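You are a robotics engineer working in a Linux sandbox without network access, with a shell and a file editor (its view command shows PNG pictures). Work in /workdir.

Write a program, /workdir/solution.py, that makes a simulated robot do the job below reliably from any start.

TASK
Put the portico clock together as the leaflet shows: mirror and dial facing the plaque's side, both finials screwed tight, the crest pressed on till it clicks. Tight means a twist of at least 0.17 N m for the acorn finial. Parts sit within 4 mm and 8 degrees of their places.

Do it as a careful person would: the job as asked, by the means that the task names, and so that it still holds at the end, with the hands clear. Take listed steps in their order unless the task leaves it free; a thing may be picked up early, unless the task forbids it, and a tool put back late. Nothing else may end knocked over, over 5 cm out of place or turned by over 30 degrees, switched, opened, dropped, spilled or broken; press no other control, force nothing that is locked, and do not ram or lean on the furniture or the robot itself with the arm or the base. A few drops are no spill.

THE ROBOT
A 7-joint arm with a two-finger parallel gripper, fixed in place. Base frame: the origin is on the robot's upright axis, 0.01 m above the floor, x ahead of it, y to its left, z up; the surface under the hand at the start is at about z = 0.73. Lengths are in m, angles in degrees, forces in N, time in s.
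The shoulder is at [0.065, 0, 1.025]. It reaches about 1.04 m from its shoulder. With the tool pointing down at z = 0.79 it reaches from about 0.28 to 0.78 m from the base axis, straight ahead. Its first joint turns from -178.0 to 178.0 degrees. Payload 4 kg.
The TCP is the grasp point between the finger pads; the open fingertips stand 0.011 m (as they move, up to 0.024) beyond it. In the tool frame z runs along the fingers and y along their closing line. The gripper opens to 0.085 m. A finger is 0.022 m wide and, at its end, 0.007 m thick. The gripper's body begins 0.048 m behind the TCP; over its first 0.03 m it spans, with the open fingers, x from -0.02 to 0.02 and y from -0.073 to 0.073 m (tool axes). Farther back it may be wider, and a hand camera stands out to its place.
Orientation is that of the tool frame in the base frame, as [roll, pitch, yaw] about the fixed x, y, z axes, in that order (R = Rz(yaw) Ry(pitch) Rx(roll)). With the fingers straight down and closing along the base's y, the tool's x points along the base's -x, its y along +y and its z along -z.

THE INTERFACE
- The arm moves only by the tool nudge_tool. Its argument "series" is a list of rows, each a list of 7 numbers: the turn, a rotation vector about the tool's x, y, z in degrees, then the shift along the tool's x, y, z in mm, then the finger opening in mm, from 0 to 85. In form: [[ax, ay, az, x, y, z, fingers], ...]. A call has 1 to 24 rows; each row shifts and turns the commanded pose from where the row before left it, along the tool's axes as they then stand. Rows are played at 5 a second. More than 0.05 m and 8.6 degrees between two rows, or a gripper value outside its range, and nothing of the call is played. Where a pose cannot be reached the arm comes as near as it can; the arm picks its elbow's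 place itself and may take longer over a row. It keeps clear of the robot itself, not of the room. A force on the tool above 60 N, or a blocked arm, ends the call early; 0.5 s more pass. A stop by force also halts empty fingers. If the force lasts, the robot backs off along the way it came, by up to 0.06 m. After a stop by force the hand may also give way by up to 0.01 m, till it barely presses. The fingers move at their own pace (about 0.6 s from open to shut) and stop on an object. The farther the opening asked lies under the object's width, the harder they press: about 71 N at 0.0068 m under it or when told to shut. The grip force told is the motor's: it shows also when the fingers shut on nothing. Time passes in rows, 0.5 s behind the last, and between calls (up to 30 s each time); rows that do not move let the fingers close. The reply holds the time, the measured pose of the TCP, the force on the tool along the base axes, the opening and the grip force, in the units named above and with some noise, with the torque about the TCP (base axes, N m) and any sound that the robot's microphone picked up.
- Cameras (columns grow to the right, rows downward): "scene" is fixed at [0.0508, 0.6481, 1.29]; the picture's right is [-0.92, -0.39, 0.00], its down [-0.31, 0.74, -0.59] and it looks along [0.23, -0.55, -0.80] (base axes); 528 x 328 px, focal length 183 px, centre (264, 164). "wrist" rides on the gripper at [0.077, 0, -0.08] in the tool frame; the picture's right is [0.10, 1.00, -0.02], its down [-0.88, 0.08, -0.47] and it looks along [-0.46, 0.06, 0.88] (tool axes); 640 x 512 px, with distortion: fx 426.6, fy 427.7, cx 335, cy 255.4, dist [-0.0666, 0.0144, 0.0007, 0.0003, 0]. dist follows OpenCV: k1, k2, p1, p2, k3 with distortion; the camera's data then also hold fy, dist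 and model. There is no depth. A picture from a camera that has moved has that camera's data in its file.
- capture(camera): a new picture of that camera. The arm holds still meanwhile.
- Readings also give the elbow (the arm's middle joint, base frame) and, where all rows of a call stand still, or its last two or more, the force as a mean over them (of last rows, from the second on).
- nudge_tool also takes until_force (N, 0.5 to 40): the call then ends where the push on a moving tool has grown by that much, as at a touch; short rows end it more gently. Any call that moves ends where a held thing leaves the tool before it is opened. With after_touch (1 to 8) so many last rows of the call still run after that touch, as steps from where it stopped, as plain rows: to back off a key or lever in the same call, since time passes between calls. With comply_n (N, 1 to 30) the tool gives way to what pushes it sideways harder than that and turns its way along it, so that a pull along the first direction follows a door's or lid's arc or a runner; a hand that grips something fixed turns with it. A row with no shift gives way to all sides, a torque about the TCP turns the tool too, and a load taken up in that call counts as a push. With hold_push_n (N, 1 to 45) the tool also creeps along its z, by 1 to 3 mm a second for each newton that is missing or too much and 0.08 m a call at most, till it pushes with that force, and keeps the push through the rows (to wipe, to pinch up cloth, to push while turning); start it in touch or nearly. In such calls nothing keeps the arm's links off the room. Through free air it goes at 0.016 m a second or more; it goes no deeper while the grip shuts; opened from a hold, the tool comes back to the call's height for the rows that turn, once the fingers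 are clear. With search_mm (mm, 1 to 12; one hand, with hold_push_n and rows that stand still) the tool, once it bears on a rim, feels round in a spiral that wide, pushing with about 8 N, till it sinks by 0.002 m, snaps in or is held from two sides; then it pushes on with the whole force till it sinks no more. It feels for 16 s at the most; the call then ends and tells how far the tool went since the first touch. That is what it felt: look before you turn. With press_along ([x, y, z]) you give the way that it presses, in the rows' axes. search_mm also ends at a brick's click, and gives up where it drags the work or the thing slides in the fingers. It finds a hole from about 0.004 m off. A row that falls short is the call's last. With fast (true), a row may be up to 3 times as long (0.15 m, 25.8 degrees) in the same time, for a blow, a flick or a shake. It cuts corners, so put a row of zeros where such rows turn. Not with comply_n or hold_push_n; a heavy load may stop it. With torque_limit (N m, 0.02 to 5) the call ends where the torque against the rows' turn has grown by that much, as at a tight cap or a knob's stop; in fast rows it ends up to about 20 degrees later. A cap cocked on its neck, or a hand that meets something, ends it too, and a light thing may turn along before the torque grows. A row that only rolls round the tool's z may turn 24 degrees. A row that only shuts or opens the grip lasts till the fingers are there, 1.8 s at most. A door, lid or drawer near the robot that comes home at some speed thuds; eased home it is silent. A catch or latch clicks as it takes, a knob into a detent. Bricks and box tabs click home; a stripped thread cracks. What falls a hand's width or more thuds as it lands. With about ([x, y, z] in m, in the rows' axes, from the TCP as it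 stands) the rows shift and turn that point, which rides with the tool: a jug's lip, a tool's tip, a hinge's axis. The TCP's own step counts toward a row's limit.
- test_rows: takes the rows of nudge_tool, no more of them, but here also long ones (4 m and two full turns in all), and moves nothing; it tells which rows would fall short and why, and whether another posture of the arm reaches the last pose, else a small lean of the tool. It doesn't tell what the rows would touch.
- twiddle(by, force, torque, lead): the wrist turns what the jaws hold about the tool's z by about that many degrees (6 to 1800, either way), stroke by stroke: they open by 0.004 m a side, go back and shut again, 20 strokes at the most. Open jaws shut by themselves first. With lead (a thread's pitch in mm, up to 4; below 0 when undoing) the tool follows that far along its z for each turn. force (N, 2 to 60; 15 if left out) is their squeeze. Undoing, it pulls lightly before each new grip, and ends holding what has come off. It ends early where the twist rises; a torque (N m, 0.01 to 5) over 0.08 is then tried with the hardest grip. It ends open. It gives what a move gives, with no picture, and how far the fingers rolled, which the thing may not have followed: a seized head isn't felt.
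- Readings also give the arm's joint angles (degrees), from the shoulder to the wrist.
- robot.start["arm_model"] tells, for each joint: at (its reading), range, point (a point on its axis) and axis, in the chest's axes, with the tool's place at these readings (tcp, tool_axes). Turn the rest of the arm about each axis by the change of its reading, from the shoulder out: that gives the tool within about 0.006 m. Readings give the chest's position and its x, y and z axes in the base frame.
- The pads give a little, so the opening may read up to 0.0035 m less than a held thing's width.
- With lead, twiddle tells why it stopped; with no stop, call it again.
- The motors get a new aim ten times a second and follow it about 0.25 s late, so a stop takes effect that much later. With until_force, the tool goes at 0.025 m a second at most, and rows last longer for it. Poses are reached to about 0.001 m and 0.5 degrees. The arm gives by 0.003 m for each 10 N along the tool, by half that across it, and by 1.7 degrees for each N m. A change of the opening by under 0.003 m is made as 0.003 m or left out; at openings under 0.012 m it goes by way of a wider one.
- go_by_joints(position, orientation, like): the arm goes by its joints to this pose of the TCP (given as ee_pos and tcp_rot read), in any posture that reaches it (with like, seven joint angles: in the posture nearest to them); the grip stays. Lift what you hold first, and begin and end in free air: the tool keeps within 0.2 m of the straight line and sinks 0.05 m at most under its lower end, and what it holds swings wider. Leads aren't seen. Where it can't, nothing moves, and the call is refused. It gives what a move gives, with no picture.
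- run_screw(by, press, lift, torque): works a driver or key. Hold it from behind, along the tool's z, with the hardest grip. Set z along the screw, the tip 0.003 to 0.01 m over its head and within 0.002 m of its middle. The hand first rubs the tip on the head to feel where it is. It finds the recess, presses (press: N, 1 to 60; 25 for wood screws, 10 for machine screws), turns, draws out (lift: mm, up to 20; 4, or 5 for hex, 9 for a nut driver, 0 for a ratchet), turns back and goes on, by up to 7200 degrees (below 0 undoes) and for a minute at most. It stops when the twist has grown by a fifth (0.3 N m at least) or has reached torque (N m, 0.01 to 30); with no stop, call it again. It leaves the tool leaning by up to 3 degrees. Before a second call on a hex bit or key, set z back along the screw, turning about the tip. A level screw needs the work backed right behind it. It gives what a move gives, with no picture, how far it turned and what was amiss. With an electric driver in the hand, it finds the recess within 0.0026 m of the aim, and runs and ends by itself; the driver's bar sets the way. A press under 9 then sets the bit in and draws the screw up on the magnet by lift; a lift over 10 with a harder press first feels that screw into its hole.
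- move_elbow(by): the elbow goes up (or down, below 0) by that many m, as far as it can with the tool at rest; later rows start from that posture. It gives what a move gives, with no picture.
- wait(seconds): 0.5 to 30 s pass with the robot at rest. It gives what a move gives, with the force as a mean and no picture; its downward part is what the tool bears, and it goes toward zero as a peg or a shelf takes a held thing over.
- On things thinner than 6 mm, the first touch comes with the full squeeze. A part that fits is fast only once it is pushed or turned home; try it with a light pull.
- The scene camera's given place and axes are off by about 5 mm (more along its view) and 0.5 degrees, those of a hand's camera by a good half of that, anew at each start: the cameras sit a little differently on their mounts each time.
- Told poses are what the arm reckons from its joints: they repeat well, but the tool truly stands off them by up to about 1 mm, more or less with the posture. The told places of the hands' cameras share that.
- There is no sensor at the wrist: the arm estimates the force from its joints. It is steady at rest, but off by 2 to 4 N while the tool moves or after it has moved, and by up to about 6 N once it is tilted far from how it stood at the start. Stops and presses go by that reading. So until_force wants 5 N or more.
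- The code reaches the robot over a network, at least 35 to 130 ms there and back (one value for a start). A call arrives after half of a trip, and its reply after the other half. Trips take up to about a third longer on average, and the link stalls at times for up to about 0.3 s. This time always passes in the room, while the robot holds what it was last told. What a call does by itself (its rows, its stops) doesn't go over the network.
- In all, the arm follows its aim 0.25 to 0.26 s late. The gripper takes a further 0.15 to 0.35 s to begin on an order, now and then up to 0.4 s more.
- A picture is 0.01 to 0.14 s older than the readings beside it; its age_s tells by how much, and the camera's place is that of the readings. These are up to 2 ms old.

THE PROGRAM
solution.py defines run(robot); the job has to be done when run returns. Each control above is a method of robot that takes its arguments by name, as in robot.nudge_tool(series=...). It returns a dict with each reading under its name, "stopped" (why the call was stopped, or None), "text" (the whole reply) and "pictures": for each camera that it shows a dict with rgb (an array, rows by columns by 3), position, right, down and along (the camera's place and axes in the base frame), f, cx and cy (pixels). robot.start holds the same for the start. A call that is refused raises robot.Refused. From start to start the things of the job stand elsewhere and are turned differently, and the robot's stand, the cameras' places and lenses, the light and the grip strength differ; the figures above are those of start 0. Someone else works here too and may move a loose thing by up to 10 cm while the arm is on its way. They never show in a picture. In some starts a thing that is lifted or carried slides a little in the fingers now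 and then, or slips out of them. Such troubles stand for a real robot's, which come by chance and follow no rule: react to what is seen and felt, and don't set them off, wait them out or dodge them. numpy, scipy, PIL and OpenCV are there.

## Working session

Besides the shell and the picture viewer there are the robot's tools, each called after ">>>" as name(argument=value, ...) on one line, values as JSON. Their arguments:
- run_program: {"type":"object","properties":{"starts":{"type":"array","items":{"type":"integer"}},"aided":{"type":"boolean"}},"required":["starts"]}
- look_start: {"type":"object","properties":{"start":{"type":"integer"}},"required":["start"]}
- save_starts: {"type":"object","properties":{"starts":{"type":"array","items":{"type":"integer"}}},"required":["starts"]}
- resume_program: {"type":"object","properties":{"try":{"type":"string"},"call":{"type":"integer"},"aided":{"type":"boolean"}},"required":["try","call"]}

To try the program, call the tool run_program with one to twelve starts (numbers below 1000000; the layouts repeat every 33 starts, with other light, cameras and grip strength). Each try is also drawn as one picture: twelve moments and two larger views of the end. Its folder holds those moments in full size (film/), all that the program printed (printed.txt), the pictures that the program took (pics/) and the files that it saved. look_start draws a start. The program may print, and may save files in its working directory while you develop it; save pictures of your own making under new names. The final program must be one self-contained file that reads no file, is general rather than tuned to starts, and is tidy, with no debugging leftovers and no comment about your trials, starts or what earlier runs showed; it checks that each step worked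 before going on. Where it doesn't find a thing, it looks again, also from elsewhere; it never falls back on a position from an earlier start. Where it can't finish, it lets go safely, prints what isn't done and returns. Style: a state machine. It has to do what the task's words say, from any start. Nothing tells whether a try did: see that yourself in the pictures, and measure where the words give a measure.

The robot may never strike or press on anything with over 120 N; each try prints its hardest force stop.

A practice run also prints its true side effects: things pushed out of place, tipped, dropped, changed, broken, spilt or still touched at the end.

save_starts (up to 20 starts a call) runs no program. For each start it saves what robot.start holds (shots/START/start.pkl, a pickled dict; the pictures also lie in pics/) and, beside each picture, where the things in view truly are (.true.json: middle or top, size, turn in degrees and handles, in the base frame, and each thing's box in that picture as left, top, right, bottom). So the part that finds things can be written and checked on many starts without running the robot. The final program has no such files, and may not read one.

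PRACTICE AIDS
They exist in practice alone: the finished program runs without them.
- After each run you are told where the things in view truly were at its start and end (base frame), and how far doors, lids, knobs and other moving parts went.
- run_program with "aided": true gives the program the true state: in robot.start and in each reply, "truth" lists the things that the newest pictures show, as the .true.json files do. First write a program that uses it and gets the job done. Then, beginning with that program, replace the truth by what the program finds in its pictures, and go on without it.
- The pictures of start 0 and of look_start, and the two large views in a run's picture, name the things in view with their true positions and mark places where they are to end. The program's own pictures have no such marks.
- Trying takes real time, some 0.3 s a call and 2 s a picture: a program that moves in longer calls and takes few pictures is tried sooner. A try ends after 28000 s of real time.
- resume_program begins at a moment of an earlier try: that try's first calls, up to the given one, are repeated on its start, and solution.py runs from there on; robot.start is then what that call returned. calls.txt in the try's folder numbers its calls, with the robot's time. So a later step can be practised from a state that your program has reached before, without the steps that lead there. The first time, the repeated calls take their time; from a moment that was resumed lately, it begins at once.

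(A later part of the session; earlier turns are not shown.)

```bash
cd /workdir && cat dev/m0*.py dev/m1*.py
```

```text
"""Assemble the portico clock."""
import contextlib
import copy
import functools
import itertools
import math
from dataclasses import dataclass, replace

import cv2
import numpy as np
from scipy import ndimage
from scipy.spatial import ConvexHull, cKDTree
from scipy.spatial.transform import Rotation
from devlog import log, show, compare  #DEV

MM = 0.001
WIDE = 85 * MM
EX, EY, UP = np.eye(3)


# ------------------------------------------------------------------------------------------------
# Poses (4 x 4 matrices, metres; angles in degrees)
# ------------------------------------------------------------------------------------------------
def norm(v):
    return np.linalg.norm(v, axis=-1)


def unit(v):
    v = np.asarray(v, float)
    return v / np.maximum(norm(v), 1e-12)[..., None]


def rot(axis, angle):
    return Rotation.from_rotvec(unit(axis) * math.radians(angle)).as_matrix()


def rotvec(R):
    return Rotation.from_matrix(R).as_rotvec(degrees=True)


def pose(R=None, p=(0, 0, 0)):
    T = np.eye(4)
    if R is not None:
        T[:3, :3] = R
    T[:3, 3] = p
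    return T


def inv(T):
    return pose(T[:3, :3].T, -T[:3, :3].T @ T[:3, 3])


def apply(T, points):
    return np.asarray(points) @ T[:3, :3].T + T[:3, 3]


def shifted(T, by):
    return pose(T[:3, :3], T[:3, 3] + by)


def small_motion(x):
    """The pose of a shift x[:3] and a rotation vector x[3:6] (radians)."""
    return pose(Rotation.from_rotvec(x[3:6]).as_matrix(), x[:3])


def gap(A, B):
    """Distance and angle between two poses."""
    return norm(A[:3, 3] - B[:3, 3]), norm(rotvec(A[:3, :3].T @ B[:3, :3]))


def blend(A, B, t):
    turn = Rotation.from_rotvec(t * rotvec(A[:3, :3].T @ B[:3, :3]), degrees=True)
    return pose(A[:3, :3] @ turn.as_matrix(), A[:3, 3] + t * (B[:3, 3] - A[:3, 3]))


def heading(angle):
    return np.array([math.cos(math.radians(angle)), math.sin(math.radians(angle)), 0.0])


def bearing(v):
    return math.degrees(math.atan2(v[1], v[0]))


def angle_between(a, b):
    return math.degrees(math.acos(np.clip(unit(a) @ unit(b), -1, 1)))


def wrap(angle):
    return (angle + 180) % 360 - 180


# ------------------------------------------------------------------------------------------------
# Arm
# ------------------------------------------------------------------------------------------------
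class Kinematics:
    """The arm as shoulder, elbow and wrist: close enough to choose postures and foresee paths."""

    AXES = ((2, 1), (1, 1), (2, -1), (1, 1), (2, -1), (1, 1), (2, -1))
    MIN_BEND = 20

    def __init__(self, start):
        model = start["arm_model"]
        points = np.array(model["point"]) + start["chest position"]
        self.shoulder = np.array([points[0, 0], points[0, 1], points[1, 2]])
        self.upper = norm(points[3] - points[1])
        self.fore = norm(points[5] - points[3])
        self.hand = norm(np.add(model["tcp"], start["chest position"]) - points[5])
        self.low, self.high = np.array(model["range"]).T + [[6], [-6]]
        self.low[3] = self.MIN_BEND
        self.flange = np.eye(3)
        twist = self.forward(model["at"])[0][:3, :3].T @ np.array(model["tool_axes"]).T
        self.flange = rot(UP, 90 * round(bearing(twist[:, 0]) / 90))

    @classmethod
    def joint(cls, index, angle):
        axis, sign = cls.AXES[index]
        c, s = math.cos(math.radians(angle)), math.sin(math.radians(sign * angle))
        return np.array([[c, -s, 0], [s, c, 0], [0, 0, 1]] if axis == 2 else
                        [[c, 0, s], [0, 1, 0], [-s, 0, c]])

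    def forward(self, q):
        """Tool pose, elbow and wrist at these joint angles."""
        R = self.joint(0, q[0]) @ self.joint(1, q[1])
        elbow = self.shoulder + self.upper * R[:, 2]
        R = R @ self.joint(2, q[2]) @ self.joint(3, q[3])
        wrist = elbow + self.fore * R[:, 2]
        R = R @ self.joint(4, q[4]) @ self.joint(5, q[5]) @ self.joint(6, q[6])
        return pose(R @ self.flange, wrist + self.hand * R[:, 2]), elbow, wrist

    def postures(self, T, slack=0):
        """The joint angles, elbow up, that put the tool at T; `slack` widens the joints' ranges."""
        w = T[:3, 3] - self.hand * T[:3, 2] - self.shoulder
        out, reach = math.hypot(w[0], w[1]), math.hypot(*w)
        cosine = (reach ** 2 - self.upper ** 2 - self.fore ** 2) / (2 * self.upper * self.fore)
        if abs(cosine) > 1 + slack / 200 or out < 0.2 - slack / 200:
            return []
        bend = math.acos(np.clip(cosine, -1, 1))
        lean = math.atan2(out, w[2]) - math.asin(self.fore * math.sin(bend) / reach)
        R = (self.joint(0, bearing(w)) @ self.joint(1, math.degrees(lean + bend))).T
        R = R @ T[:3, :3] @ self.flange.T
        found = []
        for side in (1, -1):
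            q5, q6 = -bearing(side * R[:, 2]), side * math.degrees(math.acos(min(R[2, 2], 1)))
            q7 = -bearing((self.joint(4, q5) @ self.joint(5, q6)).T @ R[:, 0])
            q = np.array([bearing(w), math.degrees(lean), 0, math.degrees(bend), q5, q6, q7])
            if (q > self.low - slack).all() and (q < self.high + slack).all():
                found.append(q)
        return sorted(found, key=lambda q: abs(q[4]))

    def strain(self, q):
        """A cost for postures near the joints' ends, with a wrung wrist or a low elbow."""
        spare = np.minimum(q - self.low, self.high - q)
        wrung = abs(q[4]) / 120 + 0.6 * (q[5] < 0)
        return np.maximum(1 - spare / 20, 0).sum() + wrung + max(q[1] - 70, 0) / 20

    def outreach(self, points):
        return norm((points - self.shoulder)[..., :2])


class Trouble(Exception):
    """A step went otherwise than planned."""


class Refusal(Trouble):
    """The robot didn't take an order, and nothing moved."""


class Arm:
    """Moves in base coordinates, and the latest readings."""

    def __init__(self, robot):
        self.robot = robot
        self.kinematics = Kinematics(robot.start)
        self.opening = WIDE
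        self.note(robot.start)
        self.aim = self.pose

    def note(self, reply):
        self.reply = reply
        self.pose = pose(Rotation.from_euler("xyz", reply["tcp_rot"], degrees=True).as_matrix(),
                         reply["ee_pos"])
        self.joints = np.array(reply["joint angles"])
        self.force = np.array(reply.get("mean force", reply["contact_force"]))
        self.width = reply["grip_width"]

    def call(self, control, aim=None, **arguments):
        """Use a control that leaves the arm aiming at `aim`, or else at where it stands."""
        try:
            self.note(getattr(self.robot, control)(**arguments))
        except self.robot.Refused as refusal:
            raise Refusal(f"{control} was refused: {refusal}") from refusal
        cut_short = self.reply["stopped"] or "out of reach" in self.reply["text"]
        self.aim = self.pose if aim is None or cut_short else aim
        if "left the tool" in (self.reply["stopped"] or ""):
            raise Trouble("the part slipped out of the fingers")
        return self.reply

    def follow(self, path, step=45 * MM, rest=0, **options):
        """Move through the poses in straight lines; tell whether nothing stopped the arm."""
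        poses = [self.aim]
        for goal in path:
            origin = poses[-1]
            distance, angle = gap(origin, goal)
            count = int(max(distance / step, angle / 8.4)) + 1
            poses += [blend(origin, goal, (i + 1) / count) for i in range(count)]
        poses += poses[-1:] * rest
        while len(poses) > 1:
            steps = [inv(A) @ B for A, B in itertools.pairwise(poses[:25])]
            rows = [np.r_[rotvec(D[:3, :3]), D[:3, 3] / MM, self.opening / MM].round(4).tolist()
                    for D in steps]
            poses = poses[len(rows):]
            self.call("nudge_tool", poses[0], series=rows, **options)
            if self.aim is not poses[0]:
                return False
        return True

    def move(self, path, **options):
        if not self.follow(path, **options):
            raise Trouble(f"the arm stopped: {self.reply['stopped'] or 'out of reach'}")

    def push_down(self, force, rows=2, **options):
        """Creep downward till the tool bears on something with this force."""
        self.call("nudge_tool", series=[[0] * 6 + [self.opening / MM]] * rows, hold_push_n=force,
                  press_along=(-self.pose[2, :3]).tolist(), **options)

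    def corrected(self, goal):
        """The aim that brings the measured pose, which lags a little, to the goal."""
        return goal @ inv(self.pose) @ self.aim

    def swing(self, T, joints):
        angles = Rotation.from_matrix(T[:3, :3]).as_euler("xyz", degrees=True)
        self.call("go_by_joints", T, position=T[:3, 3].tolist(), orientation=angles.tolist(),
                  like=joints.tolist())
        if self.reply["stopped"]:
            raise Trouble(f"the arm stopped: {self.reply['stopped']}")

    def set_fingers(self, opening):
        self.opening = float(np.clip(opening, 0, WIDE))
        self.follow([], rest=2)
```

```bash
cd /workdir && cat dev/m20*.py dev/m22*.py dev/m30*.py
```

```text
# ------------------------------------------------------------------------------------------------
# Shapes (millimetres in the constructors, metres inside)
# ------------------------------------------------------------------------------------------------
SKIN = 0.15 * MM


def midpoints(length, spacing):
    count = max(1, round(length / spacing))
    return (np.arange(count) + 0.5) / count


class Block:
    """A box given by its ranges along x, y and z; one number is a range about zero."""

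    def __init__(self, paint, *ranges):
        self.paint = paint
        self.frame = np.eye(4)
        self.low, self.high = np.array([r if np.ndim(r) else (-r, r) for r in ranges]).T * MM

    def distance(self, points):
        beyond = np.maximum(self.low - points, points - self.high)
        return norm(np.maximum(beyond, 0)) + np.minimum(beyond.max(-1), 0)

    def hides(self, points, eye):
        if (self.high - self.low).min() < 2 * SKIN:
            return np.zeros(len(points), bool)
        ray = eye - points + 1e-12
        a, b = (self.low + SKIN - points) / ray, (self.high - SKIN - points) / ray
        return np.maximum(np.minimum(a, b).max(1), 0) < np.minimum(np.maximum(a, b).min(1), 1)

    def edges(self, eye, spacing):
        """Points on the edges and the edges' directions."""
        size, rows = self.high - self.low, []
        for axis, a, b in itertools.product(range(3), (0, 1), (0, 1)):
            across = [(axis + 1) % 3, (axis + 2) % 3]
            thin = size[across] < MM
            if size[axis] < MM or (thin & [a, b]).any():
                continue
            share = np.outer(midpoints(size[axis], spacing), np.eye(3)[axis])
            share[:, across] = np.where(thin, 0.5, [a, b])
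            rows.append(np.c_[self.low + share * size, np.tile(np.eye(3)[axis], (len(share), 1))])
        return np.concatenate(rows)

    def surface(self, spacing):
        """Points on the faces and their normals."""
        size, rows = self.high - self.low, []
        for axis, side in itertools.product(range(3), (0, 1)):
            shares = [[side] if i == axis else midpoints(size[i], spacing) for i in range(3)]
            points = self.low + np.array(list(itertools.product(*shares))) * size
            normal = np.eye(3)[axis] * (2 * side - 1)
            if np.delete(size, axis).min() > MM:
                rows.append(np.c_[points, np.tile(normal, (len(points), 1))])
        return np.concatenate(rows)


class Turned:
    """A solid of revolution, given by (radius, height) pairs from the bottom up."""

    def __init__(self, paint, profile, at=(0, 0, 0), turn=None):
        self.paint = paint
        self.frame = pose(turn, np.array(at) * MM)
        self.r, self.z = np.array(profile, float).T * MM
        side = np.diff(self.z) > 0.3 * MM
        self.r0, self.z0, self.z1 = self.r[:-1][side], self.z[:-1][side], self.z[1:][side]
        self.slope = np.diff(self.r)[side] / np.diff(self.z)[side]

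    @staticmethod
    def spokes(radius, spacing):
        angles = 2 * np.pi * midpoints(max(2 * np.pi * radius / spacing, 8), 1)
        return np.c_[np.cos(angles), np.sin(angles), 0 * angles]

    def distance(self, points):
        z = points[:, 2]
        outward = norm(points[:, :2]) - np.interp(z, self.z, self.r)
        return np.maximum(outward, np.maximum(self.z[0] - z, z - self.z[-1]))

    def hides(self, points, eye):
        ray = eye - points + 1e-12
        z, rise = points[:, 2:], ray[:, 2:]
        a, b = (self.z0 + SKIN / 5 - z) / rise, (self.z1 - SKIN / 5 - z) / rise
        enter, leave = np.maximum(np.minimum(a, b), 0), np.minimum(np.maximum(a, b), 1)
        radius, growth = self.r0 - SKIN + self.slope * (z - self.z0), self.slope * rise
        A = (ray[:, :2] ** 2).sum(1, keepdims=True) - growth ** 2
        B = (ray[:, :2] * points[:, :2]).sum(1, keepdims=True) - radius * growth
        C = (points[:, :2] ** 2).sum(1, keepdims=True) - radius ** 2
        t = np.array([enter, leave, np.clip(-B / (A + 1e-18), enter, leave)])
        return ((((A * t + 2 * B) * t + C).min(0) < 0) & (enter < leave)).any(1)

    def edges(self, eye, spacing):
        """Points on the sharp rims and on the outline seen from `eye`, and their directions."""
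        dr, dz = np.diff(self.r), np.diff(self.z)
        sharp = np.r_[True, abs(np.diff(np.arctan2(dz + 1e-9, dr))) > 0.7, True]
        rows = []
        for i in np.flatnonzero(self.r > 1.5 * MM):
            out = self.spokes(self.r[i], spacing)
            if not sharp[i]:
                facing = np.outer(dz[i - 1:i + 1], out @ eye - self.r[i]).T - dr[i - 1:i + 1] * (eye[2] - self.z[i])
                out = out[facing.prod(1) < 0]
            rows.append(np.c_[self.r[i] * out + self.z[i] * UP, -out[:, 1], out[:, 0], out[:, 2]])
        for r0, z0, z1, slope in zip(self.r0, self.z0, self.z1, self.slope):
            cosine = (r0 + slope * (eye[2] - z0)) / (math.hypot(eye[0], eye[1]) + 1e-9)
            rise = midpoints((z1 - z0) * math.hypot(1, slope), spacing)[:, None] * (z1 - z0)
            for side in (1, -1) if abs(cosine) < 1 else ():
                out = heading(bearing(eye) + side * math.degrees(math.acos(cosine)))
                along = (slope * out + UP) / math.hypot(1, slope)
                rows.append(np.c_[(r0 + slope * rise) * out + (z0 + rise) * UP, 0 * rise + along])
        return np.concatenate(rows)

    def surface(self, spacing):
        """Points on the surface and their normals."""
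        rows = []
        for r, z, dr, dz in zip(self.r, self.z, np.diff(self.r), np.diff(self.z)):
            for t in midpoints(math.hypot(dr, dz), spacing):
                out = self.spokes(r + t * dr, spacing)
                rows.append(np.c_[(r + t * dr) * out + (z + t * dz) * UP, unit(dz * out - dr * UP)])
        return np.concatenate(rows)


class Shape:
    """Several solids fixed together."""

    def __init__(self, *solids):
        self.solids = solids

    def joined(self, other, T):
        added = [copy.copy(solid) for solid in other.solids]
        for solid in added:
            solid.frame = T @ solid.frame
        return Shape(*self.solids, *added)

    def distance(self, points):
        return np.min([s.distance(apply(inv(s.frame), points)) for s in self.solids], axis=0)

    def hides(self, points, eye):
        hidden = np.zeros(len(points), bool)
        for solid in self.solids:
            back = inv(solid.frame)
            hidden |= solid.hides(apply(back, points), apply(back, eye))
        return hidden

    def edges(self, eye, spacing):
        """The edge points that the shape itself leaves in sight of `eye`, and their directions."""
        points, directions = [], []
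        for solid in self.solids:
            rows = solid.edges(apply(inv(solid.frame), eye), spacing)
            points.append(apply(solid.frame, rows[:, :3]))
            directions.append(rows[:, 3:] @ solid.frame[:3, :3].T)
        points, directions = np.concatenate(points), np.concatenate(directions)
        seen = ~self.hides(points, eye)
        return points[seen], directions[seen]

    def facing(self, eye):
        """How squarely `eye` sees each point of the skin; 0 where it doesn't."""
        points, normals, _ = self.skin
        cosine = np.maximum((unit(eye - points) * normals).sum(1), 0)
        cosine[cosine > 0] *= ~self.hides(points[cosine > 0], eye)
        return cosine

    def cloud(self):
        """Points all over the shape, its edges included."""
        return np.concatenate([
            apply(s.frame, np.r_[s.surface(5 * MM), s.edges(UP, 3 * MM)][:, :3]) for s in self.solids])

    def skin(self):
        """Points on the outer faces, their normals and their paints."""
        rows, paints = [], []
        for i, solid in enumerate(self.solids):
            spots = solid.surface(1.8 * MM + self.radius / 25)
            points, normals = apply(solid.frame, spots[:, :3]), spots[:, 3:] @ solid.frame[:3, :3].T
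            bare = np.ones(len(points), bool)
            for j, other in enumerate(self.solids):
                distance = other.distance(apply(inv(other.frame), points + 0.1 * MM * normals))
                bare &= (i == j) | (distance > (0.3 * MM if j > i else 0))
            rows.append(np.c_[points, normals][bare])
            paints += [solid.paint] * bare.sum()
        rows = np.concatenate(rows)
        return rows[:, :3], rows[:, 3:], np.array(paints)

    def hull(self):
        return self.cloud[ConvexHull(self.cloud).vertices]

    def middle(self):
        return (self.cloud.min(0) + self.cloud.max(0)) / 2

    def radius(self):
        return norm(self.cloud - self.middle).max()


def finger_reach(opening):
    """How far the fingertips stand beyond the TCP; they swing forward as they close."""
    return math.sqrt((57.5 * MM) ** 2 - (opening / 2 - 5.5 * MM) ** 2) - 33 * MM


@functools.lru_cache(64)
def hand_shape(opening):
    inner, tip = opening / 2 / MM, finger_reach(opening) / MM
    fingers = [Block("hand", half, sorted((side * inner, side * (inner + thick))), span)
               for half, thick, span in ((11, 7.5, (tip - 39, tip)), (11, 16, (tip - 39, tip - 14)),
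                                         (20, 32, (-60, tip - 39)))
               for side in (1, -1)]
    return Shape(*fingers, Block("hand", 20, 73, (-95, -48)), Block("hand", 38, 43, (-140, -66)),
                 Block("hand", (30, 108), 30, (-135, -64)))


def hole(radius, at):
    return Turned("dark", [(radius, 0), (0, 0)], at)


def socket(paint, radius, bottom, top, x=0, y=0):
    return Turned(paint, [(radius, bottom), (radius, top), (4.3, top)], (x, y, 0))


# Every part stands on its origin, and its front faces -y. One common scale is measured at the start.
ROD_X, ROD_TOP, SOCKET_Y = 76, 166, -17.9
FORWARD = rot(EX, 90)
SHAPES = {
    "plinth": Shape(
        Block("dark", 107.2, 46.2, (5.7, 11.2)), Block("dark", 103.5, 43, (11.2, 31)),
        Block("brass", 43.5, (15, 27.4), (31, 45.8)), Block("dark", 40.4, (18.1, 24.3), (45.8, 45.8)),
        Block("brass", 30, (-43.8, -43), (13, 27.5)), socket("brass", 10.3, 31, 43.8, y=SOCKET_Y),
        *[Turned("brass", [(3.9, 31), (3.9, 164.5), (3, ROD_TOP), (0, ROD_TOP)], (x, 0, 0))
          for x in (-ROD_X, ROD_X)]),
    "mirror": Shape(Block("brown", 40, 3, (0, 108)), Block("glass", 36, (-3.1, -3.1), (16, 104))),
    "urn": Shape(
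        Turned("brass", [(0, 0), (3.9, 0), (3.9, 10.5), (9, 10.5), (9, 13.5), (4.2, 18.6)]),
        Turned("blue", [(4.2, 18.6), (11.6, 27), (13.3, 35), (13.2, 41), (7, 49.4)]),
        Turned("brass", [(7, 49.4), (1, 57.5)])),
    "base": Shape(Turned("brass", [(5.5, 0), (18, 0), (18, 9), (15.5, 10.6), (15.5, 12), (13.5, 13.6),
                                   (13.5, 16), (5.5, 16)])),
    "column": Shape(Turned("pale", [(4.6, 0), (11.1, 0), (12, 1.5), (12, 78.5), (11.1, 80), (4.6, 80)])),
    "capital": Shape(Turned("brass", [(4.6, 0), (12.3, 0), (12.3, 5), (14.8, 5), (14.8, 7.5)]),
                     Block("brass", 16.4, 16.4, (7.5, 16)), hole(4.6, (0, 0, 16))),
    "bridge": Shape(
        Block("dark", 98, 27.7, (0, 13)), hole(4.7, (ROD_X, 0, 13)), hole(4.7, (-ROD_X, 0, 13)),
        Block("brass", 90, (27.7, 28.1), (3.8, 9.5)), Block("brass", 90, (-28.1, -27.7), (3.8, 9.5)),
        Block("brass", 16.4, 12.3, (13, 27)), Block("dark", 9.6, 5.8, (27, 27))),
    "finial": Shape(Turned("brass", [(4.6, 0), (11.7, 0), (11.7, 13.2), (6.2, 15), (6.2, 17.8), (9.6, 20.8),
                                     (8.9, 27), (5.6, 32), (0.5, 36)])),
    "drum": Shape(
        Block("brass", 9, 4.9, (0, 13.4)), Block("brass", 15.8, 11.8, (13.4, 22.5)),
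        Turned("brass", [(0, -17.4), (37.5, -17.4), (37.5, 17.4), (33.1, 17.4)], (0, 0, 57), FORWARD),
        Turned("pale", [(33.1, 17.5), (0, 17.5)], (0, 0, 57), FORWARD), socket("brass", 9.2, 94, 107)),
    "crest": Shape(Turned("pale", [(0, 0), (3.8, 0), (3.8, 10.4), (9.5, 10.4), (9.5, 13.5), (5, 13.5), (5, 16.4),
                                     (10, 21), (11.4, 27), (9.5, 34), (5.4, 40), (0.5, 44.3)])),
    "mirror holder": Shape(
        Block("wood", 100, 35, (0, 15)), Block("wood", (-85.6, 3.6), 8.3, (15, 35)),
        Block("dark", (-81.2, -0.8), 3.2, (35, 35)), socket("wood", 10.6, 15, 27, x=65)),
    "movement holder": Shape(
        Block("wood", 100, 40, (0, 15)), Block("wood", (21.5, 59), 14.6, (15, 29)),
        Block("dark", (30.5, 50), 5.4, (29, 29)), socket("wood", 10.6, 15, 27, x=-65)),
    "bridge rest": Shape(Block("wood", 65, 24.8, (0, 4.4)), Block("wood", (49, 61), 24.8, (4.4, 14)),
                         Block("wood", (-61, -49), 24.8, (4.4, 14))),
}
HOLDERS = ("mirror holder", "movement holder", "bridge rest")
ROUND = ("urn", "base", "column", "finial", "crest")


@dataclass(frozen=True)
class Step:
    """A part's place on the plinth (mm), and the height at which it meets its rod or socket."""

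    kind: str
    seat: tuple
    mouth: float
    turns: tuple = tuple(range(0, 360, 15))

    @property
    def depth(self):
        return (self.mouth - self.seat[2]) * MM


def on_both_rods(kind, height, **options):
    return [Step(kind, (x, 0, height), ROD_TOP, **options) for x in (-ROD_X, ROD_X)]


LEAFLET = (
    [Step("urn", (0, SOCKET_Y, 33.3), 43.8)],
    [Step("mirror", (0, 21.2, 31), 45.8, (0,))],
    on_both_rods("base", 31),
    on_both_rods("column", 47),
    on_both_rods("capital", 127, turns=(0, 90, 180, 270)),
    [Step("bridge", (0, 0, 143), ROD_TOP, (0, 180))],
    on_both_rods("finial", 156),
    [Step("drum", (0, 0, 156.6), 170, (0,))],
    [Step("crest", (0, 0, 253.2), 263.6)],
)


@dataclass(eq=False)
class Thing:
    """A part or a holder, where it is believed to be."""

    kind: str
    pose: np.ndarray
    scale: float
    shape: Shape = None
    seats: tuple = ()  # the kinds and relative poses of the parts that are mounted on it

    def __post_init__(self):
        self.shape = self.shape or SHAPES[self.kind]

    @property
    def middle(self):
        return self.placed(self.shape.middle)

    @property
    def radius(self):
        return self.shape.radius * self.scale

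    @property
    def cloud(self):
        return self.placed(self.shape.cloud)

    @property
    def bottom(self):
        return self.placed(self.shape.hull)[:, 2].min()

    @property
    def core(self):
        points, normals, _ = self.shape.skin
        return self.placed(points - 2 * MM * normals)

    @property
    def tilt(self):
        """How far it is tipped about its x axis; round parts have no sign."""
        tilt = angle_between(self.pose[:3, 2], UP)
        return -tilt if self.kind in ("mirror", "drum") and self.pose[2, 1] < 0 else tilt

    @property
    def mounted(self):
        return [Thing(kind, self.pose @ seat, self.scale) for kind, seat in self.seats]

    def at(self, T):
        return replace(self, pose=T)

    def with_part(self, kind, seat):
        shape = self.shape.joined(SHAPES[kind], pose(seat[:3, :3], seat[:3, 3] / self.scale))
        return replace(self, shape=shape, seats=(*self.seats, (kind, seat)))

    def placed(self, points):
        return apply(self.pose, np.asarray(points) * self.scale)

    def local(self, points):
        return apply(inv(self.pose), points) / self.scale

    def distance(self, points):
        return self.shape.distance(self.local(points)) * self.scale

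    def hides(self, points, eye):
        near = norm(np.cross(unit(points - eye), self.middle - eye)) < self.radius
        if near.any():
            near[near] = self.shape.hides(self.local(points[near]), self.local(eye))
        return near


# ------------------------------------------------------------------------------------------------
# The wrist camera
# ------------------------------------------------------------------------------------------------
def told_pose(picture):
    u, _, vt = np.linalg.svd(np.array([picture["right"], picture["down"], picture["along"]]).T)
    return pose(u @ vt, picture["position"])


def solve(residuals, spread, softness, rounds=4):
    """Robust least squares from zero; `spread` is how far each unknown is expected to stray.

    Returns the unknowns and their covariance."""
    spread = np.asarray(spread, float)
    x, free = np.zeros(len(spread)), np.flatnonzero(spread)
    covariance = np.zeros((len(x), len(x)))
    for _ in range(rounds):
        r = residuals(x)
        J = np.array([(residuals(x + step) - r) / 1e-6 for step in np.eye(len(x))[free] * 1e-6])
        weighted = J / (1 + (r / softness) ** 2) ** 2
        inverse = np.linalg.inv(weighted @ J.T + np.diag(spread[free] ** -2))
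        x[free] -= inverse @ (weighted @ r + x[free] / spread[free] ** 2)
        covariance[np.ix_(free, free)] = inverse
    return x, covariance


class Camera:
    """The lens, and how the camera truly sits on the hand."""

    def __init__(self, picture, tool):
        self.focal = np.array([picture["f"], picture.get("fy", picture["f"])])
        self.centre = np.array([picture["cx"], picture["cy"]]) - 0.5
        self.dist = np.array(picture.get("dist", np.zeros(5)), float)
        self.size = np.array(picture["rgb"].shape[1::-1])
        self.told_mount = inv(tool) @ told_pose(picture)
        self.error = np.eye(4)

    @property
    def mount(self):
        return self.told_mount @ self.error

    def pixels(self, points):
        """Pixels of points given in the camera's axes."""
        x, y = np.moveaxis(points[..., :2] / np.maximum(points[..., 2:], 0.01), -1, 0)
        k1, k2, p1, p2, k3 = self.dist
        r2 = np.minimum(x * x + y * y, 2)
        radial = 1 + r2 * (k1 + r2 * (k2 + r2 * k3))
        return np.stack([x * radial + 2 * p1 * x * y + p2 * (r2 + 2 * x * x),
                         y * radial + 2 * p2 * x * y + p1 * (r2 + 2 * y * y)], -1) * self.focal + self.centre

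    def rays(self, pixels):
        plane = cv2.undistortPoints(((pixels - self.centre) / self.focal)[:, None], np.eye(3), self.dist)
        return unit(np.c_[plane[:, 0], np.ones(len(plane))])

    def shows(self, pixels, margin=3):
        return ((pixels > margin) & (pixels < self.size - 1 - margin)).all(-1)

    def calibrate(self, views):
        """Find the mount's error from features that two pictures share."""
        pairs = []
        for a, b in itertools.combinations(views, 2):
            (rays_a, looks_a), (rays_b, looks_b) = a.features, b.features
            if min(len(rays_a), len(rays_b)) < 2 or gap(a.told, b.told)[0] < 0.03:
                continue
            unlike = 1 - looks_a @ looks_b.T
            best, (first, second) = unlike.argmin(1), np.partition(unlike, 1, axis=1)[:, :2].T
            sure = (unlike.argmin(0)[best] == np.arange(len(best))) & (first < np.minimum(0.15, 0.65 * second))
            pairs += [((a.told, b.told), (rays_a[i], rays_b[best[i]])) for i in np.flatnonzero(sure)[:60]]
        if len(pairs) < 30:
            return
        told, rays = (np.array(column) for column in zip(*pairs))

        def misses(x):
            T = told @ (self.error @ small_motion(x))
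            sight = np.einsum("nkij,nkj->nki", T[..., :3, :3], rays)
            normal = np.cross(sight, np.diff(T[..., :3, 3], axis=1))
            return self.focal[0] * (normal[:, 0] * sight[:, 1]).sum(1) / norm(norm(normal))

        for softness in (8, 3, 1.5, 0.8):
            self.error = self.error @ small_motion(solve(misses, [3 * MM] * 3 + [0.006] * 3, softness)[0])


class View:
    """A picture of the wrist camera, with the state of the hand."""

    def __init__(self, picture, camera, opening):
        self.camera, self.opening = camera, opening
        self.rgb = np.asarray(picture["rgb"], np.uint8)
        self.told = told_pose(picture)
        self.tool = self.told @ inv(camera.told_mount)
        self.fingers = Shape(*hand_shape(opening).solids[:6])

    @property
    def pose(self):
        return self.told @ self.camera.error

    @property
    def eye(self):
        return self.pose[:3, 3]

    def project(self, points):
        return self.camera.pixels(apply(inv(self.pose), points))

    def finger_mask(self):
        mask = np.zeros(self.rgb.shape[:2], np.uint8)
        for block in self.fingers.solids:
            corners = np.array(list(itertools.product(*zip(block.low, block.high))))
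            pixels = self.project(apply(self.tool, corners))
            cv2.fillConvexPoly(mask, cv2.convexHull(pixels.round().astype(np.int32)), 1)
        return cv2.dilate(mask, np.ones((21, 21), np.uint8)) > 0

    def features(self):
        grey = cv2.cvtColor(self.rgb, cv2.COLOR_RGB2GRAY)
        spots, looks = cv2.SIFT_create(1200, contrastThreshold=0.015).detectAndCompute(
            grey, np.uint8(~self.finger_mask))
        if not spots:
            return np.zeros((0, 3)), np.zeros((0, 128))
        order = np.argsort([-spot.response for spot in spots])
        pixels = np.array([spot.pt for spot in spots])[order] - 0.25
        return self.camera.rays(pixels), unit(looks[order]).astype(np.float32)


def sample(image, pixels):
    """The image's values at pixels given as a two-dimensional array of (column, row)."""
    return cv2.remap(image, pixels.astype(np.float32), None, cv2.INTER_LINEAR,
                     borderMode=cv2.BORDER_REPLICATE)
```

```bash
cd /workdir && cat dev/m32*.py dev/m34*.py dev/m36*.py
```

```text
# ------------------------------------------------------------------------------------------------
# Colours
# ------------------------------------------------------------------------------------------------
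# Mean and spread of log(red / green), log(green / blue) and log(green), against the grey fingers.
PAINTS = {
    "dark": ((0.0, -0.07, 0.1), (0.04, 0.05, 0.35)),
    "pale": ((0.07, 0.02, 1.0), (0.07, 0.06, 0.3)),
    "brass": ((0.29, 0.85, 0.6), (0.12, 0.22, 0.5)),
    "wood": ((0.22, 0.31, 0.7), (0.05, 0.09, 0.3)),
    "blue": ((-0.15, -0.75, 0.1), (0.22, 0.2, 0.3)),
    "brown": ((0.33, 0.16, -0.25), (0.09, 0.1, 0.25)),
    "grass": ((-0.3, 0.65, 0.5), (0.12, 0.2, 0.35)),
}
CHANNELS = (*PAINTS, "table")
# What each paint may pass for in a picture.
LOOKS = {paint: np.float32([also.get(channel, channel == paint) for channel in CHANNELS]) for paint, also in {
    "dark": {"pale": 0.4}, "pale": {"dark": 0.4}, "brass": {"wood": 0.6}, "wood": {"brass": 0.6, "brown": 0.4},
    "ground": {"table": 1, "wood": 1, "brown": 0.7}, "blue": {}, "brown": {"dark": 0.3}, "glass": {channel: 0.5 for channel in CHANNELS if channel != "brown"},
}.items()}


class Palette:
    """Tells the paints apart in the light of this start."""

    def __init__(self, views):
        core = np.ones((41, 41), np.uint8)
        fingers = [view.rgb[cv2.erode(np.uint8(view.finger_mask), core) > 0] for view in views]
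        self.grey = np.median(np.concatenate(fingers), axis=0)
        tones = np.concatenate([self.tones(view.rgb[~view.finger_mask][::37]) for view in views])
        counts, *edges = np.histogram2d(*tones[:, :2].T, bins=75, range=[(-1.5, 1.5)] * 2)
        peak = np.unravel_index(ndimage.gaussian_filter(counts, 1).argmax(), counts.shape)
        common = norm(tones[:, :2] - [edge[i] + 0.02 for edge, i in zip(edges, peak)]) < 0.12
        self.paints = [*PAINTS.values(), (np.median(tones[common], axis=0), (0.06, 0.05, 0.25))]

    def tones(self, rgb):
        tones = np.log((rgb + 8.0) / (self.grey + 8)) @ [[1, 0, 0], [-1, 1, 1], [0, -1, 0]]
        glaring = rgb[..., 0] > 235
        tones[glaring, 0] = np.maximum(tones[glaring, 0], 0.25 * tones[glaring, 1])
        return np.float32(tones.clip([-0.6, -1, -3], [1.4, 1.05, 3]))

    @functools.lru_cache(24)
    def shares(self, view):
        """How likely each paint is (0 to 255), for every second pixel."""
        tones = self.tones(cv2.pyrDown(view.rgb))
        odds = np.stack([(1 + (((tones - np.float32(mean)) / np.float32(spread)) ** 2).sum(-1) / 7) ** -5
                         / np.prod(spread) for mean, spread in self.paints], -1)
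        shares = np.uint8(255 * odds / (odds.sum(-1, keepdims=True) + 0.3))
        shares[view.finger_mask[::2, ::2]] = 0
        return shares

    def at(self, view, points):
        column, row = (view.project(points) / 2).round().astype(int).T
        return self.shares(view)[row, column] / 255

    def likeness(self, thing, views, others):
        """How well the thing's colours fill its outline and end there, and how much table or wood is around."""
        points, normals, paints = thing.shape.skin
        halo = points + 6 * MM * normals
        inside, outside = np.zeros((2, len(points), len(CHANNELS) + 1))
        for view in views:
            eye = thing.local(view.eye)
            facing = thing.shape.facing(eye) * in_sight(thing.placed(points), view, others)
            beside = (paints != "glass") & in_sight(thing.placed(halo), view, others)
            beside[beside] = ~thing.shape.hides(2 * halo[beside] - eye, eye)
            for sums, spots, weight in ((inside, points, facing), (outside, halo, beside * 1.0)):
                sums[weight > 0, :-1] += weight[weight > 0, None] * self.at(view, thing.placed(spots[weight > 0]))
                sums[:, -1] += weight
        total = 0
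        for paint in set(paints):
            within, around = inside[paints == paint].sum(0), outside[paints == paint].sum(0)
            total += np.maximum(within - around * within[-1] / (around[-1] + 1), 0)[:-1] @ LOOKS[paint]
        ground = (outside[:, :-1] @ LOOKS["ground"]).sum() / (outside[:, -1].sum() + 1)
        return total / (inside[:, -1].sum() + 1e-9), ground


# ------------------------------------------------------------------------------------------------
# Fitting shapes to the edges in pictures
# ------------------------------------------------------------------------------------------------
def in_sight(points, view, others):
    """Which of the points the picture shows, past the fingers and the other things."""
    back = inv(view.tool)
    seen = view.camera.shows(view.project(points))
    seen &= ~view.fingers.hides(apply(back, points), apply(back, view.eye))
    for other in others:
        seen &= ~other.hides(points, view.eye)
    return seen


class Outline:
    """A thing's edges in one view, and the picture's edges found across them."""

    def __init__(self, thing, view, others, reach):
        self.view = view
        per_pixel = norm(view.eye - thing.middle) / view.camera.focal[0]
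        points, directions = thing.shape.edges(thing.local(view.eye), 4 * per_pixel)
        seen = in_sight(thing.placed(points), view, others)
        self.points, directions = points[seen], directions[seen]
        self.pixels = view.project(thing.placed(self.points))
        along = unit(view.project(thing.placed(self.points + 0.1 * MM * directions)) - self.pixels)
        self.normals = along[:, ::-1] * [1, -1]
        if seen.any():
            self.find_edges(along, reach)

    def find_edges(self, along, reach):
        steps = np.arange(-reach - 2, reach + 3.0)
        lines = self.pixels[:, None] + steps[:, None] * self.normals[:, None]
        image = np.float32(self.view.rgb)
        profile = np.mean([sample(image, lines + t * along[:, None]) for t in (-1.5, -0.5, 0.5, 1.5)], 0)
        change = norm(profile[:, 2:] - profile[:, :-2])
        before, here, after = change[:, :-2], change[:, 1:-1], change[:, 2:]
        self.offsets = steps[2:-2] + 0.5 * (before - after) / np.minimum(before - 2 * here + after, -1e-3)
        contrast = here / (norm(profile[:, 2:-2]) + 60)
        self.strength = np.clip((contrast - 0.03) / 0.12, 0, 1.5) * ((here >= before) & (here > after))

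    def shifts(self, thing):
        return ((self.view.project(thing.placed(self.points)) - self.pixels) * self.normals).sum(1)

    def match(self, thing, tolerance):
        """Pair each point with the picture's likeliest edge; return how well each is borne out."""
        nearness = np.exp(-0.5 * ((self.offsets - self.shifts(thing)[:, None]) / tolerance) ** 2)
        best = np.arange(len(nearness)), (self.strength * nearness).argmax(1)
        self.target, strength = self.offsets[best], np.minimum(self.strength[best], 1)
        self.weight = np.sqrt(strength) * (nearness[best] > 0.02)
        return strength * nearness[best]

    def misses(self, thing):
        return (self.shifts(thing) - self.target) * self.weight


def outlines(thing, views, others, reach):
    found = [Outline(thing, view, others, reach) for view in views]
    return [outline for outline in found if len(outline.points)]


def varied(thing, x, axes=np.eye(3)):
    """The thing shifted by x[:3], turned by x[3:6] about its middle and grown by x[6]."""
    pivot = pose(axes, thing.middle)
    return replace(thing, pose=pivot @ small_motion(x) @ inv(pivot) @ thing.pose, scale=thing.scale * (1 + x[6]))


def fit(thing, views, others, spread, reach=8, axes=np.eye(3)):
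    """Move the thing till its edges lie on the pictures'; also tell which share of them does."""
    found = []
    for span in (reach, reach // 2, 3) if reach > 7 else (reach, 3):
        found = outlines(thing, views, others, span)
        if not found:
            return thing, 0.0
        for tolerance in (span / 2, span / 3, span / 4):
            for outline in found:
                outline.match(thing, tolerance)

            def misses(x, start=thing):
                moved = varied(start, x, axes)
                return np.concatenate([outline.misses(moved) for outline in found])

            thing = varied(thing, solve(misses, spread, 1.5 * tolerance, rounds=2)[0], axes)
    return thing, float(np.concatenate([outline.match(thing, 0.8) for outline in found]).mean())


# ------------------------------------------------------------------------------------------------
# Finding things
# ------------------------------------------------------------------------------------------------
# The tilts about its x axis at which a part can come to rest, the likeliest first.
RESTS = {"urn": (0, 80, 99), "base": (0, 180, 90), "column": (0, 90), "capital": (0, 180, 90),
         "bridge": (0, 90, 140), "finial": (102, 0), "drum": (0, 90, -90), "crest": (83, 0), "mirror": (0, 90, -90)}
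# Large things are sought first; those in one group are easily taken for each other.
LOOK_ALIKES = (("plinth",), ("bridge",), ("drum",), ("mirror",), HOLDERS, ("column", "crest"), ("urn",),
               ("base", "capital", "finial"))
BOARD = 15 * MM
LEVELS = {"plinth": (-10 * MM, 0, 10 * MM), "bridge": (0, BOARD), "drum": (0, BOARD), "mirror": (0, BOARD)}
DECKS = {"plinth": 31 * MM, "bridge": 13 * MM, "mirror holder": BOARD, "movement holder": BOARD, "bridge rest": 4.4 * MM}


class Grid:
    """A box of cells onto which half-size pictures are laid; rows run along y, columns along x."""

    def __init__(self, low, high, cell):
        self.low, self.cell = np.asarray(low, float), cell
        self.size = np.ceil((high - self.low) / cell).astype(int)

    def layers(self, views, images):
        """For each level of cells, what every picture shows there."""
        camera = views[0].camera
        lens = np.r_[np.c_[np.diag(camera.focal), camera.centre] / 2, [UP]]
        images = [cv2.undistort(np.uint8(image), lens, camera.dist) for image in images]
        for layer in range(self.size[2]):
            level = pose(np.eye(3) * self.cell, self.low + layer * self.cell * UP)
            yield [cv2.warpPerspective(image, lens @ (inv(view.pose) @ level)[:3, [0, 1, 3]], tuple(self.size[:2]),
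                                       flags=cv2.WARP_INVERSE_MAP | cv2.INTER_NEAREST)
                   for view, image in zip(views, images)]

    def area(self, points):
        """The cells of a level that lie among the points."""
        rim = cv2.convexHull(np.int32(np.round((points[:, :2] - self.low[:2]) / self.cell)))
        return cv2.fillConvexPoly(np.zeros(self.size[1::-1], np.uint8), rim, 1) > 0

    def index(self, points):
        """Layer, row and column of the points."""
        return tuple(np.clip(np.round((points - self.low) / self.cell), 0, self.size - 1).astype(int).T[::-1])


class Surroundings(Grid):
    """The table top, and the space that no picture shows to be empty."""

    def __init__(self, palette, views, table):
        super().__init__((-0.5, -0.6, table), np.array([1.3, 1.3, table + 0.31]), 10 * MM)
        self.palette = palette
        patches, _ = ndimage.label(ndimage.binary_opening(self.showing("table", views), iterations=2))
        self.bare = patches == np.bincount(patches.ravel(), patches.ravel() > 0).argmax()
        self.top = self.centres(self.bare[None])
        self.extent = self.area(self.top) & ~ndimage.binary_dilation(self.showing("grass", views))
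        self.tall = np.zeros((0, 3))
        self.see(views)

    def showing(self, channel, views):
        images = [self.palette.shares(view)[..., CHANNELS.index(channel)].copy() for view in views]
        return np.max(next(self.layers(views, images)), axis=0) > 200

    def centres(self, cells):
        return self.low + np.argwhere(cells)[:, ::-1] * self.cell

    def see(self, views):
        self.bare |= self.showing("table", views) & self.extent

    def under(self, things):
        cells = np.any([self.area(thing.placed(thing.shape.hull)) for thing in things] + [0 * self.bare], axis=0)
        return ndimage.binary_dilation(cells, iterations=2)

    def on_table(self, things):
        return [thing for thing in things if thing.kind not in HOLDERS and thing.bottom < self.low[2] + 8 * MM]

    def carve(self, views, things):
        """Map whatever else stands about: no picture shows the table through it."""
        images = []
        for view in views:
            clear = self.palette.shares(view)[..., -1].copy()
            for thing in things:
                if apply(inv(view.pose), thing.middle)[2] > thing.radius:
                    rim = cv2.convexHull(np.int32(view.project(thing.placed(thing.shape.hull)) / 2))
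                    cv2.polylines(cv2.fillConvexPoly(clear, rim, 255), [rim], True, 255, 5)
            images.append(ndimage.grey_opening(clear, 3))
        solid = np.array([np.max(laid, axis=0) < 150 for laid in self.layers(views, images)])
        away = norm(self.centres(solid[:1] | True)[:, :2]).reshape(self.bare.shape)
        solid[0] = ndimage.binary_opening(solid[0] & (self.extent | (away > 0.85)) & (away < 1.15), np.ones((2, 2)))
        solid = np.logical_and.accumulate(solid)
        self.tall = self.centres(solid & ~ndimage.binary_erosion(np.r_[solid[:1], solid])[1:]) + self.cell / 2 * UP

    def clutter(self, things):
        """Points on all that covers the table and is none of the things."""
        unknown = ~self.bare & ~self.under(things)
        flat = ndimage.binary_opening(unknown & ndimage.binary_erosion(self.extent, iterations=2), np.ones((2, 2)))
        return np.r_[self.tall[unknown[self.index(self.tall)[1:]]], self.centres(flat[None]) + BOARD * UP]

    def floor(self, things):
        """For each cell, how far the table top reaches around it, bare or under things that can move."""
        floor = ndimage.binary_closing(self.bare | (self.under(self.on_table(things)) & self.extent))
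        return ndimage.distance_transform_edt(floor) * self.cell


class Volume(Grid):
    """For each cell, how well the pictures agree that it has each paint."""

    def __init__(self, palette, views, low, high):
        super().__init__(low, high, 4 * MM)
        mixing = np.array(list(LOOKS.values())).T
        images = [np.dstack([palette.shares(view) @ mixing, 255 * ~view.finger_mask[::2, ::2]]) for view in views]
        self.cells = np.zeros((len(LOOKS), *self.size[::-1]), np.uint8)
        for layer, laid in enumerate(self.layers(views, images)):
            sums = np.sum(laid, axis=0, dtype=np.float32)
            self.cells[:, layer] = np.moveaxis(sums[..., :-1] * (255 / (sums[..., -1:] + 60)), -1, 0)
        self.vacant = np.ones(self.size[::-1], bool)

    def claim(self, thing):
        for offset in itertools.product((-self.cell, 0, self.cell), repeat=3):
            self.vacant[self.index(thing.cloud + offset - self.cell * UP)] = False

    @staticmethod
    def probes(thing):
        """Points within and around a thing, their paints and their weights; the first one is central."""
        points, normals, paints = thing.shape.skin
        random = np.random.default_rng(0)
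        odds = (normals @ thing.pose[2, :3] + 0.5).clip(0) * (paints != "glass")
        areas = {paint: odds[paints == paint].sum() + 1 for paint in LOOKS}
        main = max(areas, key=areas.get)
        odds /= np.sqrt([areas[paint] for paint in paints])
        chosen = random.choice(len(points), 150, p=odds / odds.sum())
        chosen = chosen[np.argsort(norm(points[chosen] - points[chosen].mean(0)) + (paints[chosen] != main))]
        outer = thing.placed(points + 6 * MM * normals)[paints == main]
        outer = random.choice(outer[~thing.hides(outer - UP, thing.middle + 99 * UP)], 120)
        return (np.r_[thing.placed(points - MM * normals)[chosen], outer],
                [list(LOOKS).index(paint) for paint in [*paints[chosen], *[main] * 60, *["ground"] * 60]],
                np.repeat([1 / 150, -0.5 / 60, 0.3 / 60], [150, 60, 60]) / 255)

    def places(self, thing, level, region, count):
        """The likeliest places of a thing that rests, tilted as it is, at a level within a region."""
        points, paints, weights = self.probes(thing)
        height = level + points[0, 2] - thing.bottom
        layer = self.index(height * UP)[0]
        painted = ndimage.uniform_filter(self.cells[paints[0], layer] * self.vacant[layer], int(thing.radius / 0.008))
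        rows, columns = np.nonzero((painted > 60) & self.area(region))
        strides, found = np.cumprod([1, *self.size]), []
        turnless = thing.kind in ROUND and abs(thing.pose[2, 2]) > 0.99
        for turn in [0] if turnless else range(0, 360, 5 if thing.radius > 0.05 else 15):
            offsets = np.c_[np.round((points - points[0]) @ rot(UP, turn).T / self.cell), paints].astype(int) @ strides
            seeds = np.c_[columns, rows, 0 * rows + layer]
            for every, most in ((6, 60 * count), (1, 10 * count)):
                scores = self.cells.take((seeds @ strides[:3])[:, None] + offsets[::every], mode="clip") @ weights[::every]
                best = np.argsort(-scores)[:most]
                seeds, scores = seeds[best], scores[best]
            found += [(score, turn, (*spot[:2], height)) for score, spot in zip(scores, self.low + seeds * self.cell)]
        places = {}
        for score, turn, spot in sorted(found, reverse=True):
            if score > 0.25 and len(places) < count and all(math.dist(spot, other) > 18 * MM for other in places):
                places[spot] = thing.at(pose(rot(UP, turn), spot) @ shifted(thing.pose, -points[0]))
        return list(places.values())


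def overlap(a, b, share=0.12):
    """Whether two things reach well into each other, further than the mirror does into its slot."""
    apart = norm(a.middle - b.middle)
    if a.kind == b.kind and apart < 12 * MM:
        return True
    share += 0.15 * ({a.kind, b.kind} == {"mirror", "mirror holder"})
    return apart < a.radius + b.radius and max(
        np.mean(a.distance(b.core) < 0), np.mean(b.distance(a.core) < 0)) > share


def touch(a, b):
    return norm(a.middle - b.middle) < a.radius + b.radius and b.distance(a.cloud).min() < 3 * MM


def best_views(thing, views, others, count):
    """The views that show the most of a thing."""
    points = thing.placed(thing.shape.hull)
    worth = {view: in_sight(points, view, others).mean() ** 2 / norm(view.eye - thing.middle) for view in views}
    return sorted((view for view in views if worth[view] > 0.1), key=worth.get, reverse=True)[:count]


class Finder:
    """Finds things in a set of views."""

    def __init__(self, palette, views, hints=()):
        self.palette, self.views, self.hints = palette, views, hints

    def likeness(self, thing, others):
        likeness, ground = self.palette.likeness(thing, best_views(thing, self.views, others, 3), others)
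        return likeness - max(0, 1 - ground / 0.25)

    def refine(self, guess, others, reach=8):
        """Fit a thing as it rests, or leaning on another where that fits clearly better; add its merit."""
        views = best_views(guess, self.views, others, 4)
        growth, rise = 0.02 * (guess.kind not in RESTS), 5 * MM * (guess.kind == "plinth")
        thing, support = fit(guess, views, others, [5 * MM, 5 * MM, rise, 0, 0, 0.2, growth], reach)
        if guess.kind == "bridge" or (guess.kind in RESTS and any(touch(thing, other) for other in others)):
            leaning, better = fit(thing, views, others, [5 * MM] * 3 + [0.2] * 3 + [0], reach)
            if better > support + 0.05 and (guess.kind == "bridge" or angle_between(leaning.pose[2, :3], thing.pose[2, :3]) > 6):
                thing, support = leaning, better - 0.05
        return thing, (support + self.likeness(thing, others)) / 2

    def candidates(self, kind, scale, volume, supports, known, count):
        """Fitted things of one kind, with their merits."""
        guesses = {hint: 0 for hint in self.hints if hint.kind == kind}
        for (rank, tilt), (level, region) in itertools.product(enumerate(RESTS.get(kind, (0,))), supports):
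            for place in volume.places(Thing(kind, pose(rot(EX, tilt)), scale), level, region, count + 2):
                for turn in (0,) if kind in (*ROUND, "capital", "bridge") and tilt % 180 == 0 else (0, math.pi):
                    guesses[varied(place, [0, 0, 0, 0, 0, turn, 0])] = 0.07 * (rank > 0)
        ranks = {guess: self.likeness(guess, known) - rarity for guess, rarity in guesses.items()
                 if not any(overlap(guess, thing, 0.3) for thing in known)}
        ranks = {guess: rank for guess, rank in ranks.items() if rank > 0.1}
        for _ in range(min(len(ranks), count + 4)):
            guess = max(ranks, key=ranks.get)
            ranks = {other: rank - 0.15 * (norm(other.middle - guess.middle) < 18 * MM)
                     for other, rank in ranks.items() if other is not guess}
            thing, merit = self.refine(guess, known, 16 if guess.radius > 0.05 else 8)
            yield thing, merit - guesses[guess]

    def find(self, kinds, scale, volume, table, region, known):
        """Things of these kinds (a kind may be named twice) on the table or on the known things."""
        kinds, things = list(kinds), list(known)
        for thing in things:
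            volume.claim(thing)
        for group in LOOK_ALIKES:
            supports = [(table + level, region) for level in LEVELS.get(group[0], (0,))]
            if group[0] in RESTS:
                supports += [(deck.pose[2, 3] + DECKS[deck.kind] * deck.scale, deck.middle + (deck.cloud - deck.middle) * 1.2)
                             for thing in things for deck in (thing, *thing.mounted) if deck.kind in DECKS]
            count = sum(kind in group for kind in kinds) + 1
            options = [option for kind in group if kind in kinds
                       for option in self.candidates(kind, scale, volume, supports, things, count)]
            for thing, merit in sorted(options, key=lambda option: -option[1]):
                TRACE.append((thing, merit, 0, 0))  #DEV
                if merit > 0.4 and thing.kind in kinds and not any(overlap(thing, other) for other in things):
                    kinds.remove(thing.kind)
                    things.append(thing)
                    volume.claim(thing)
        return things[len(known):]


TRACE = []  #DEV
```

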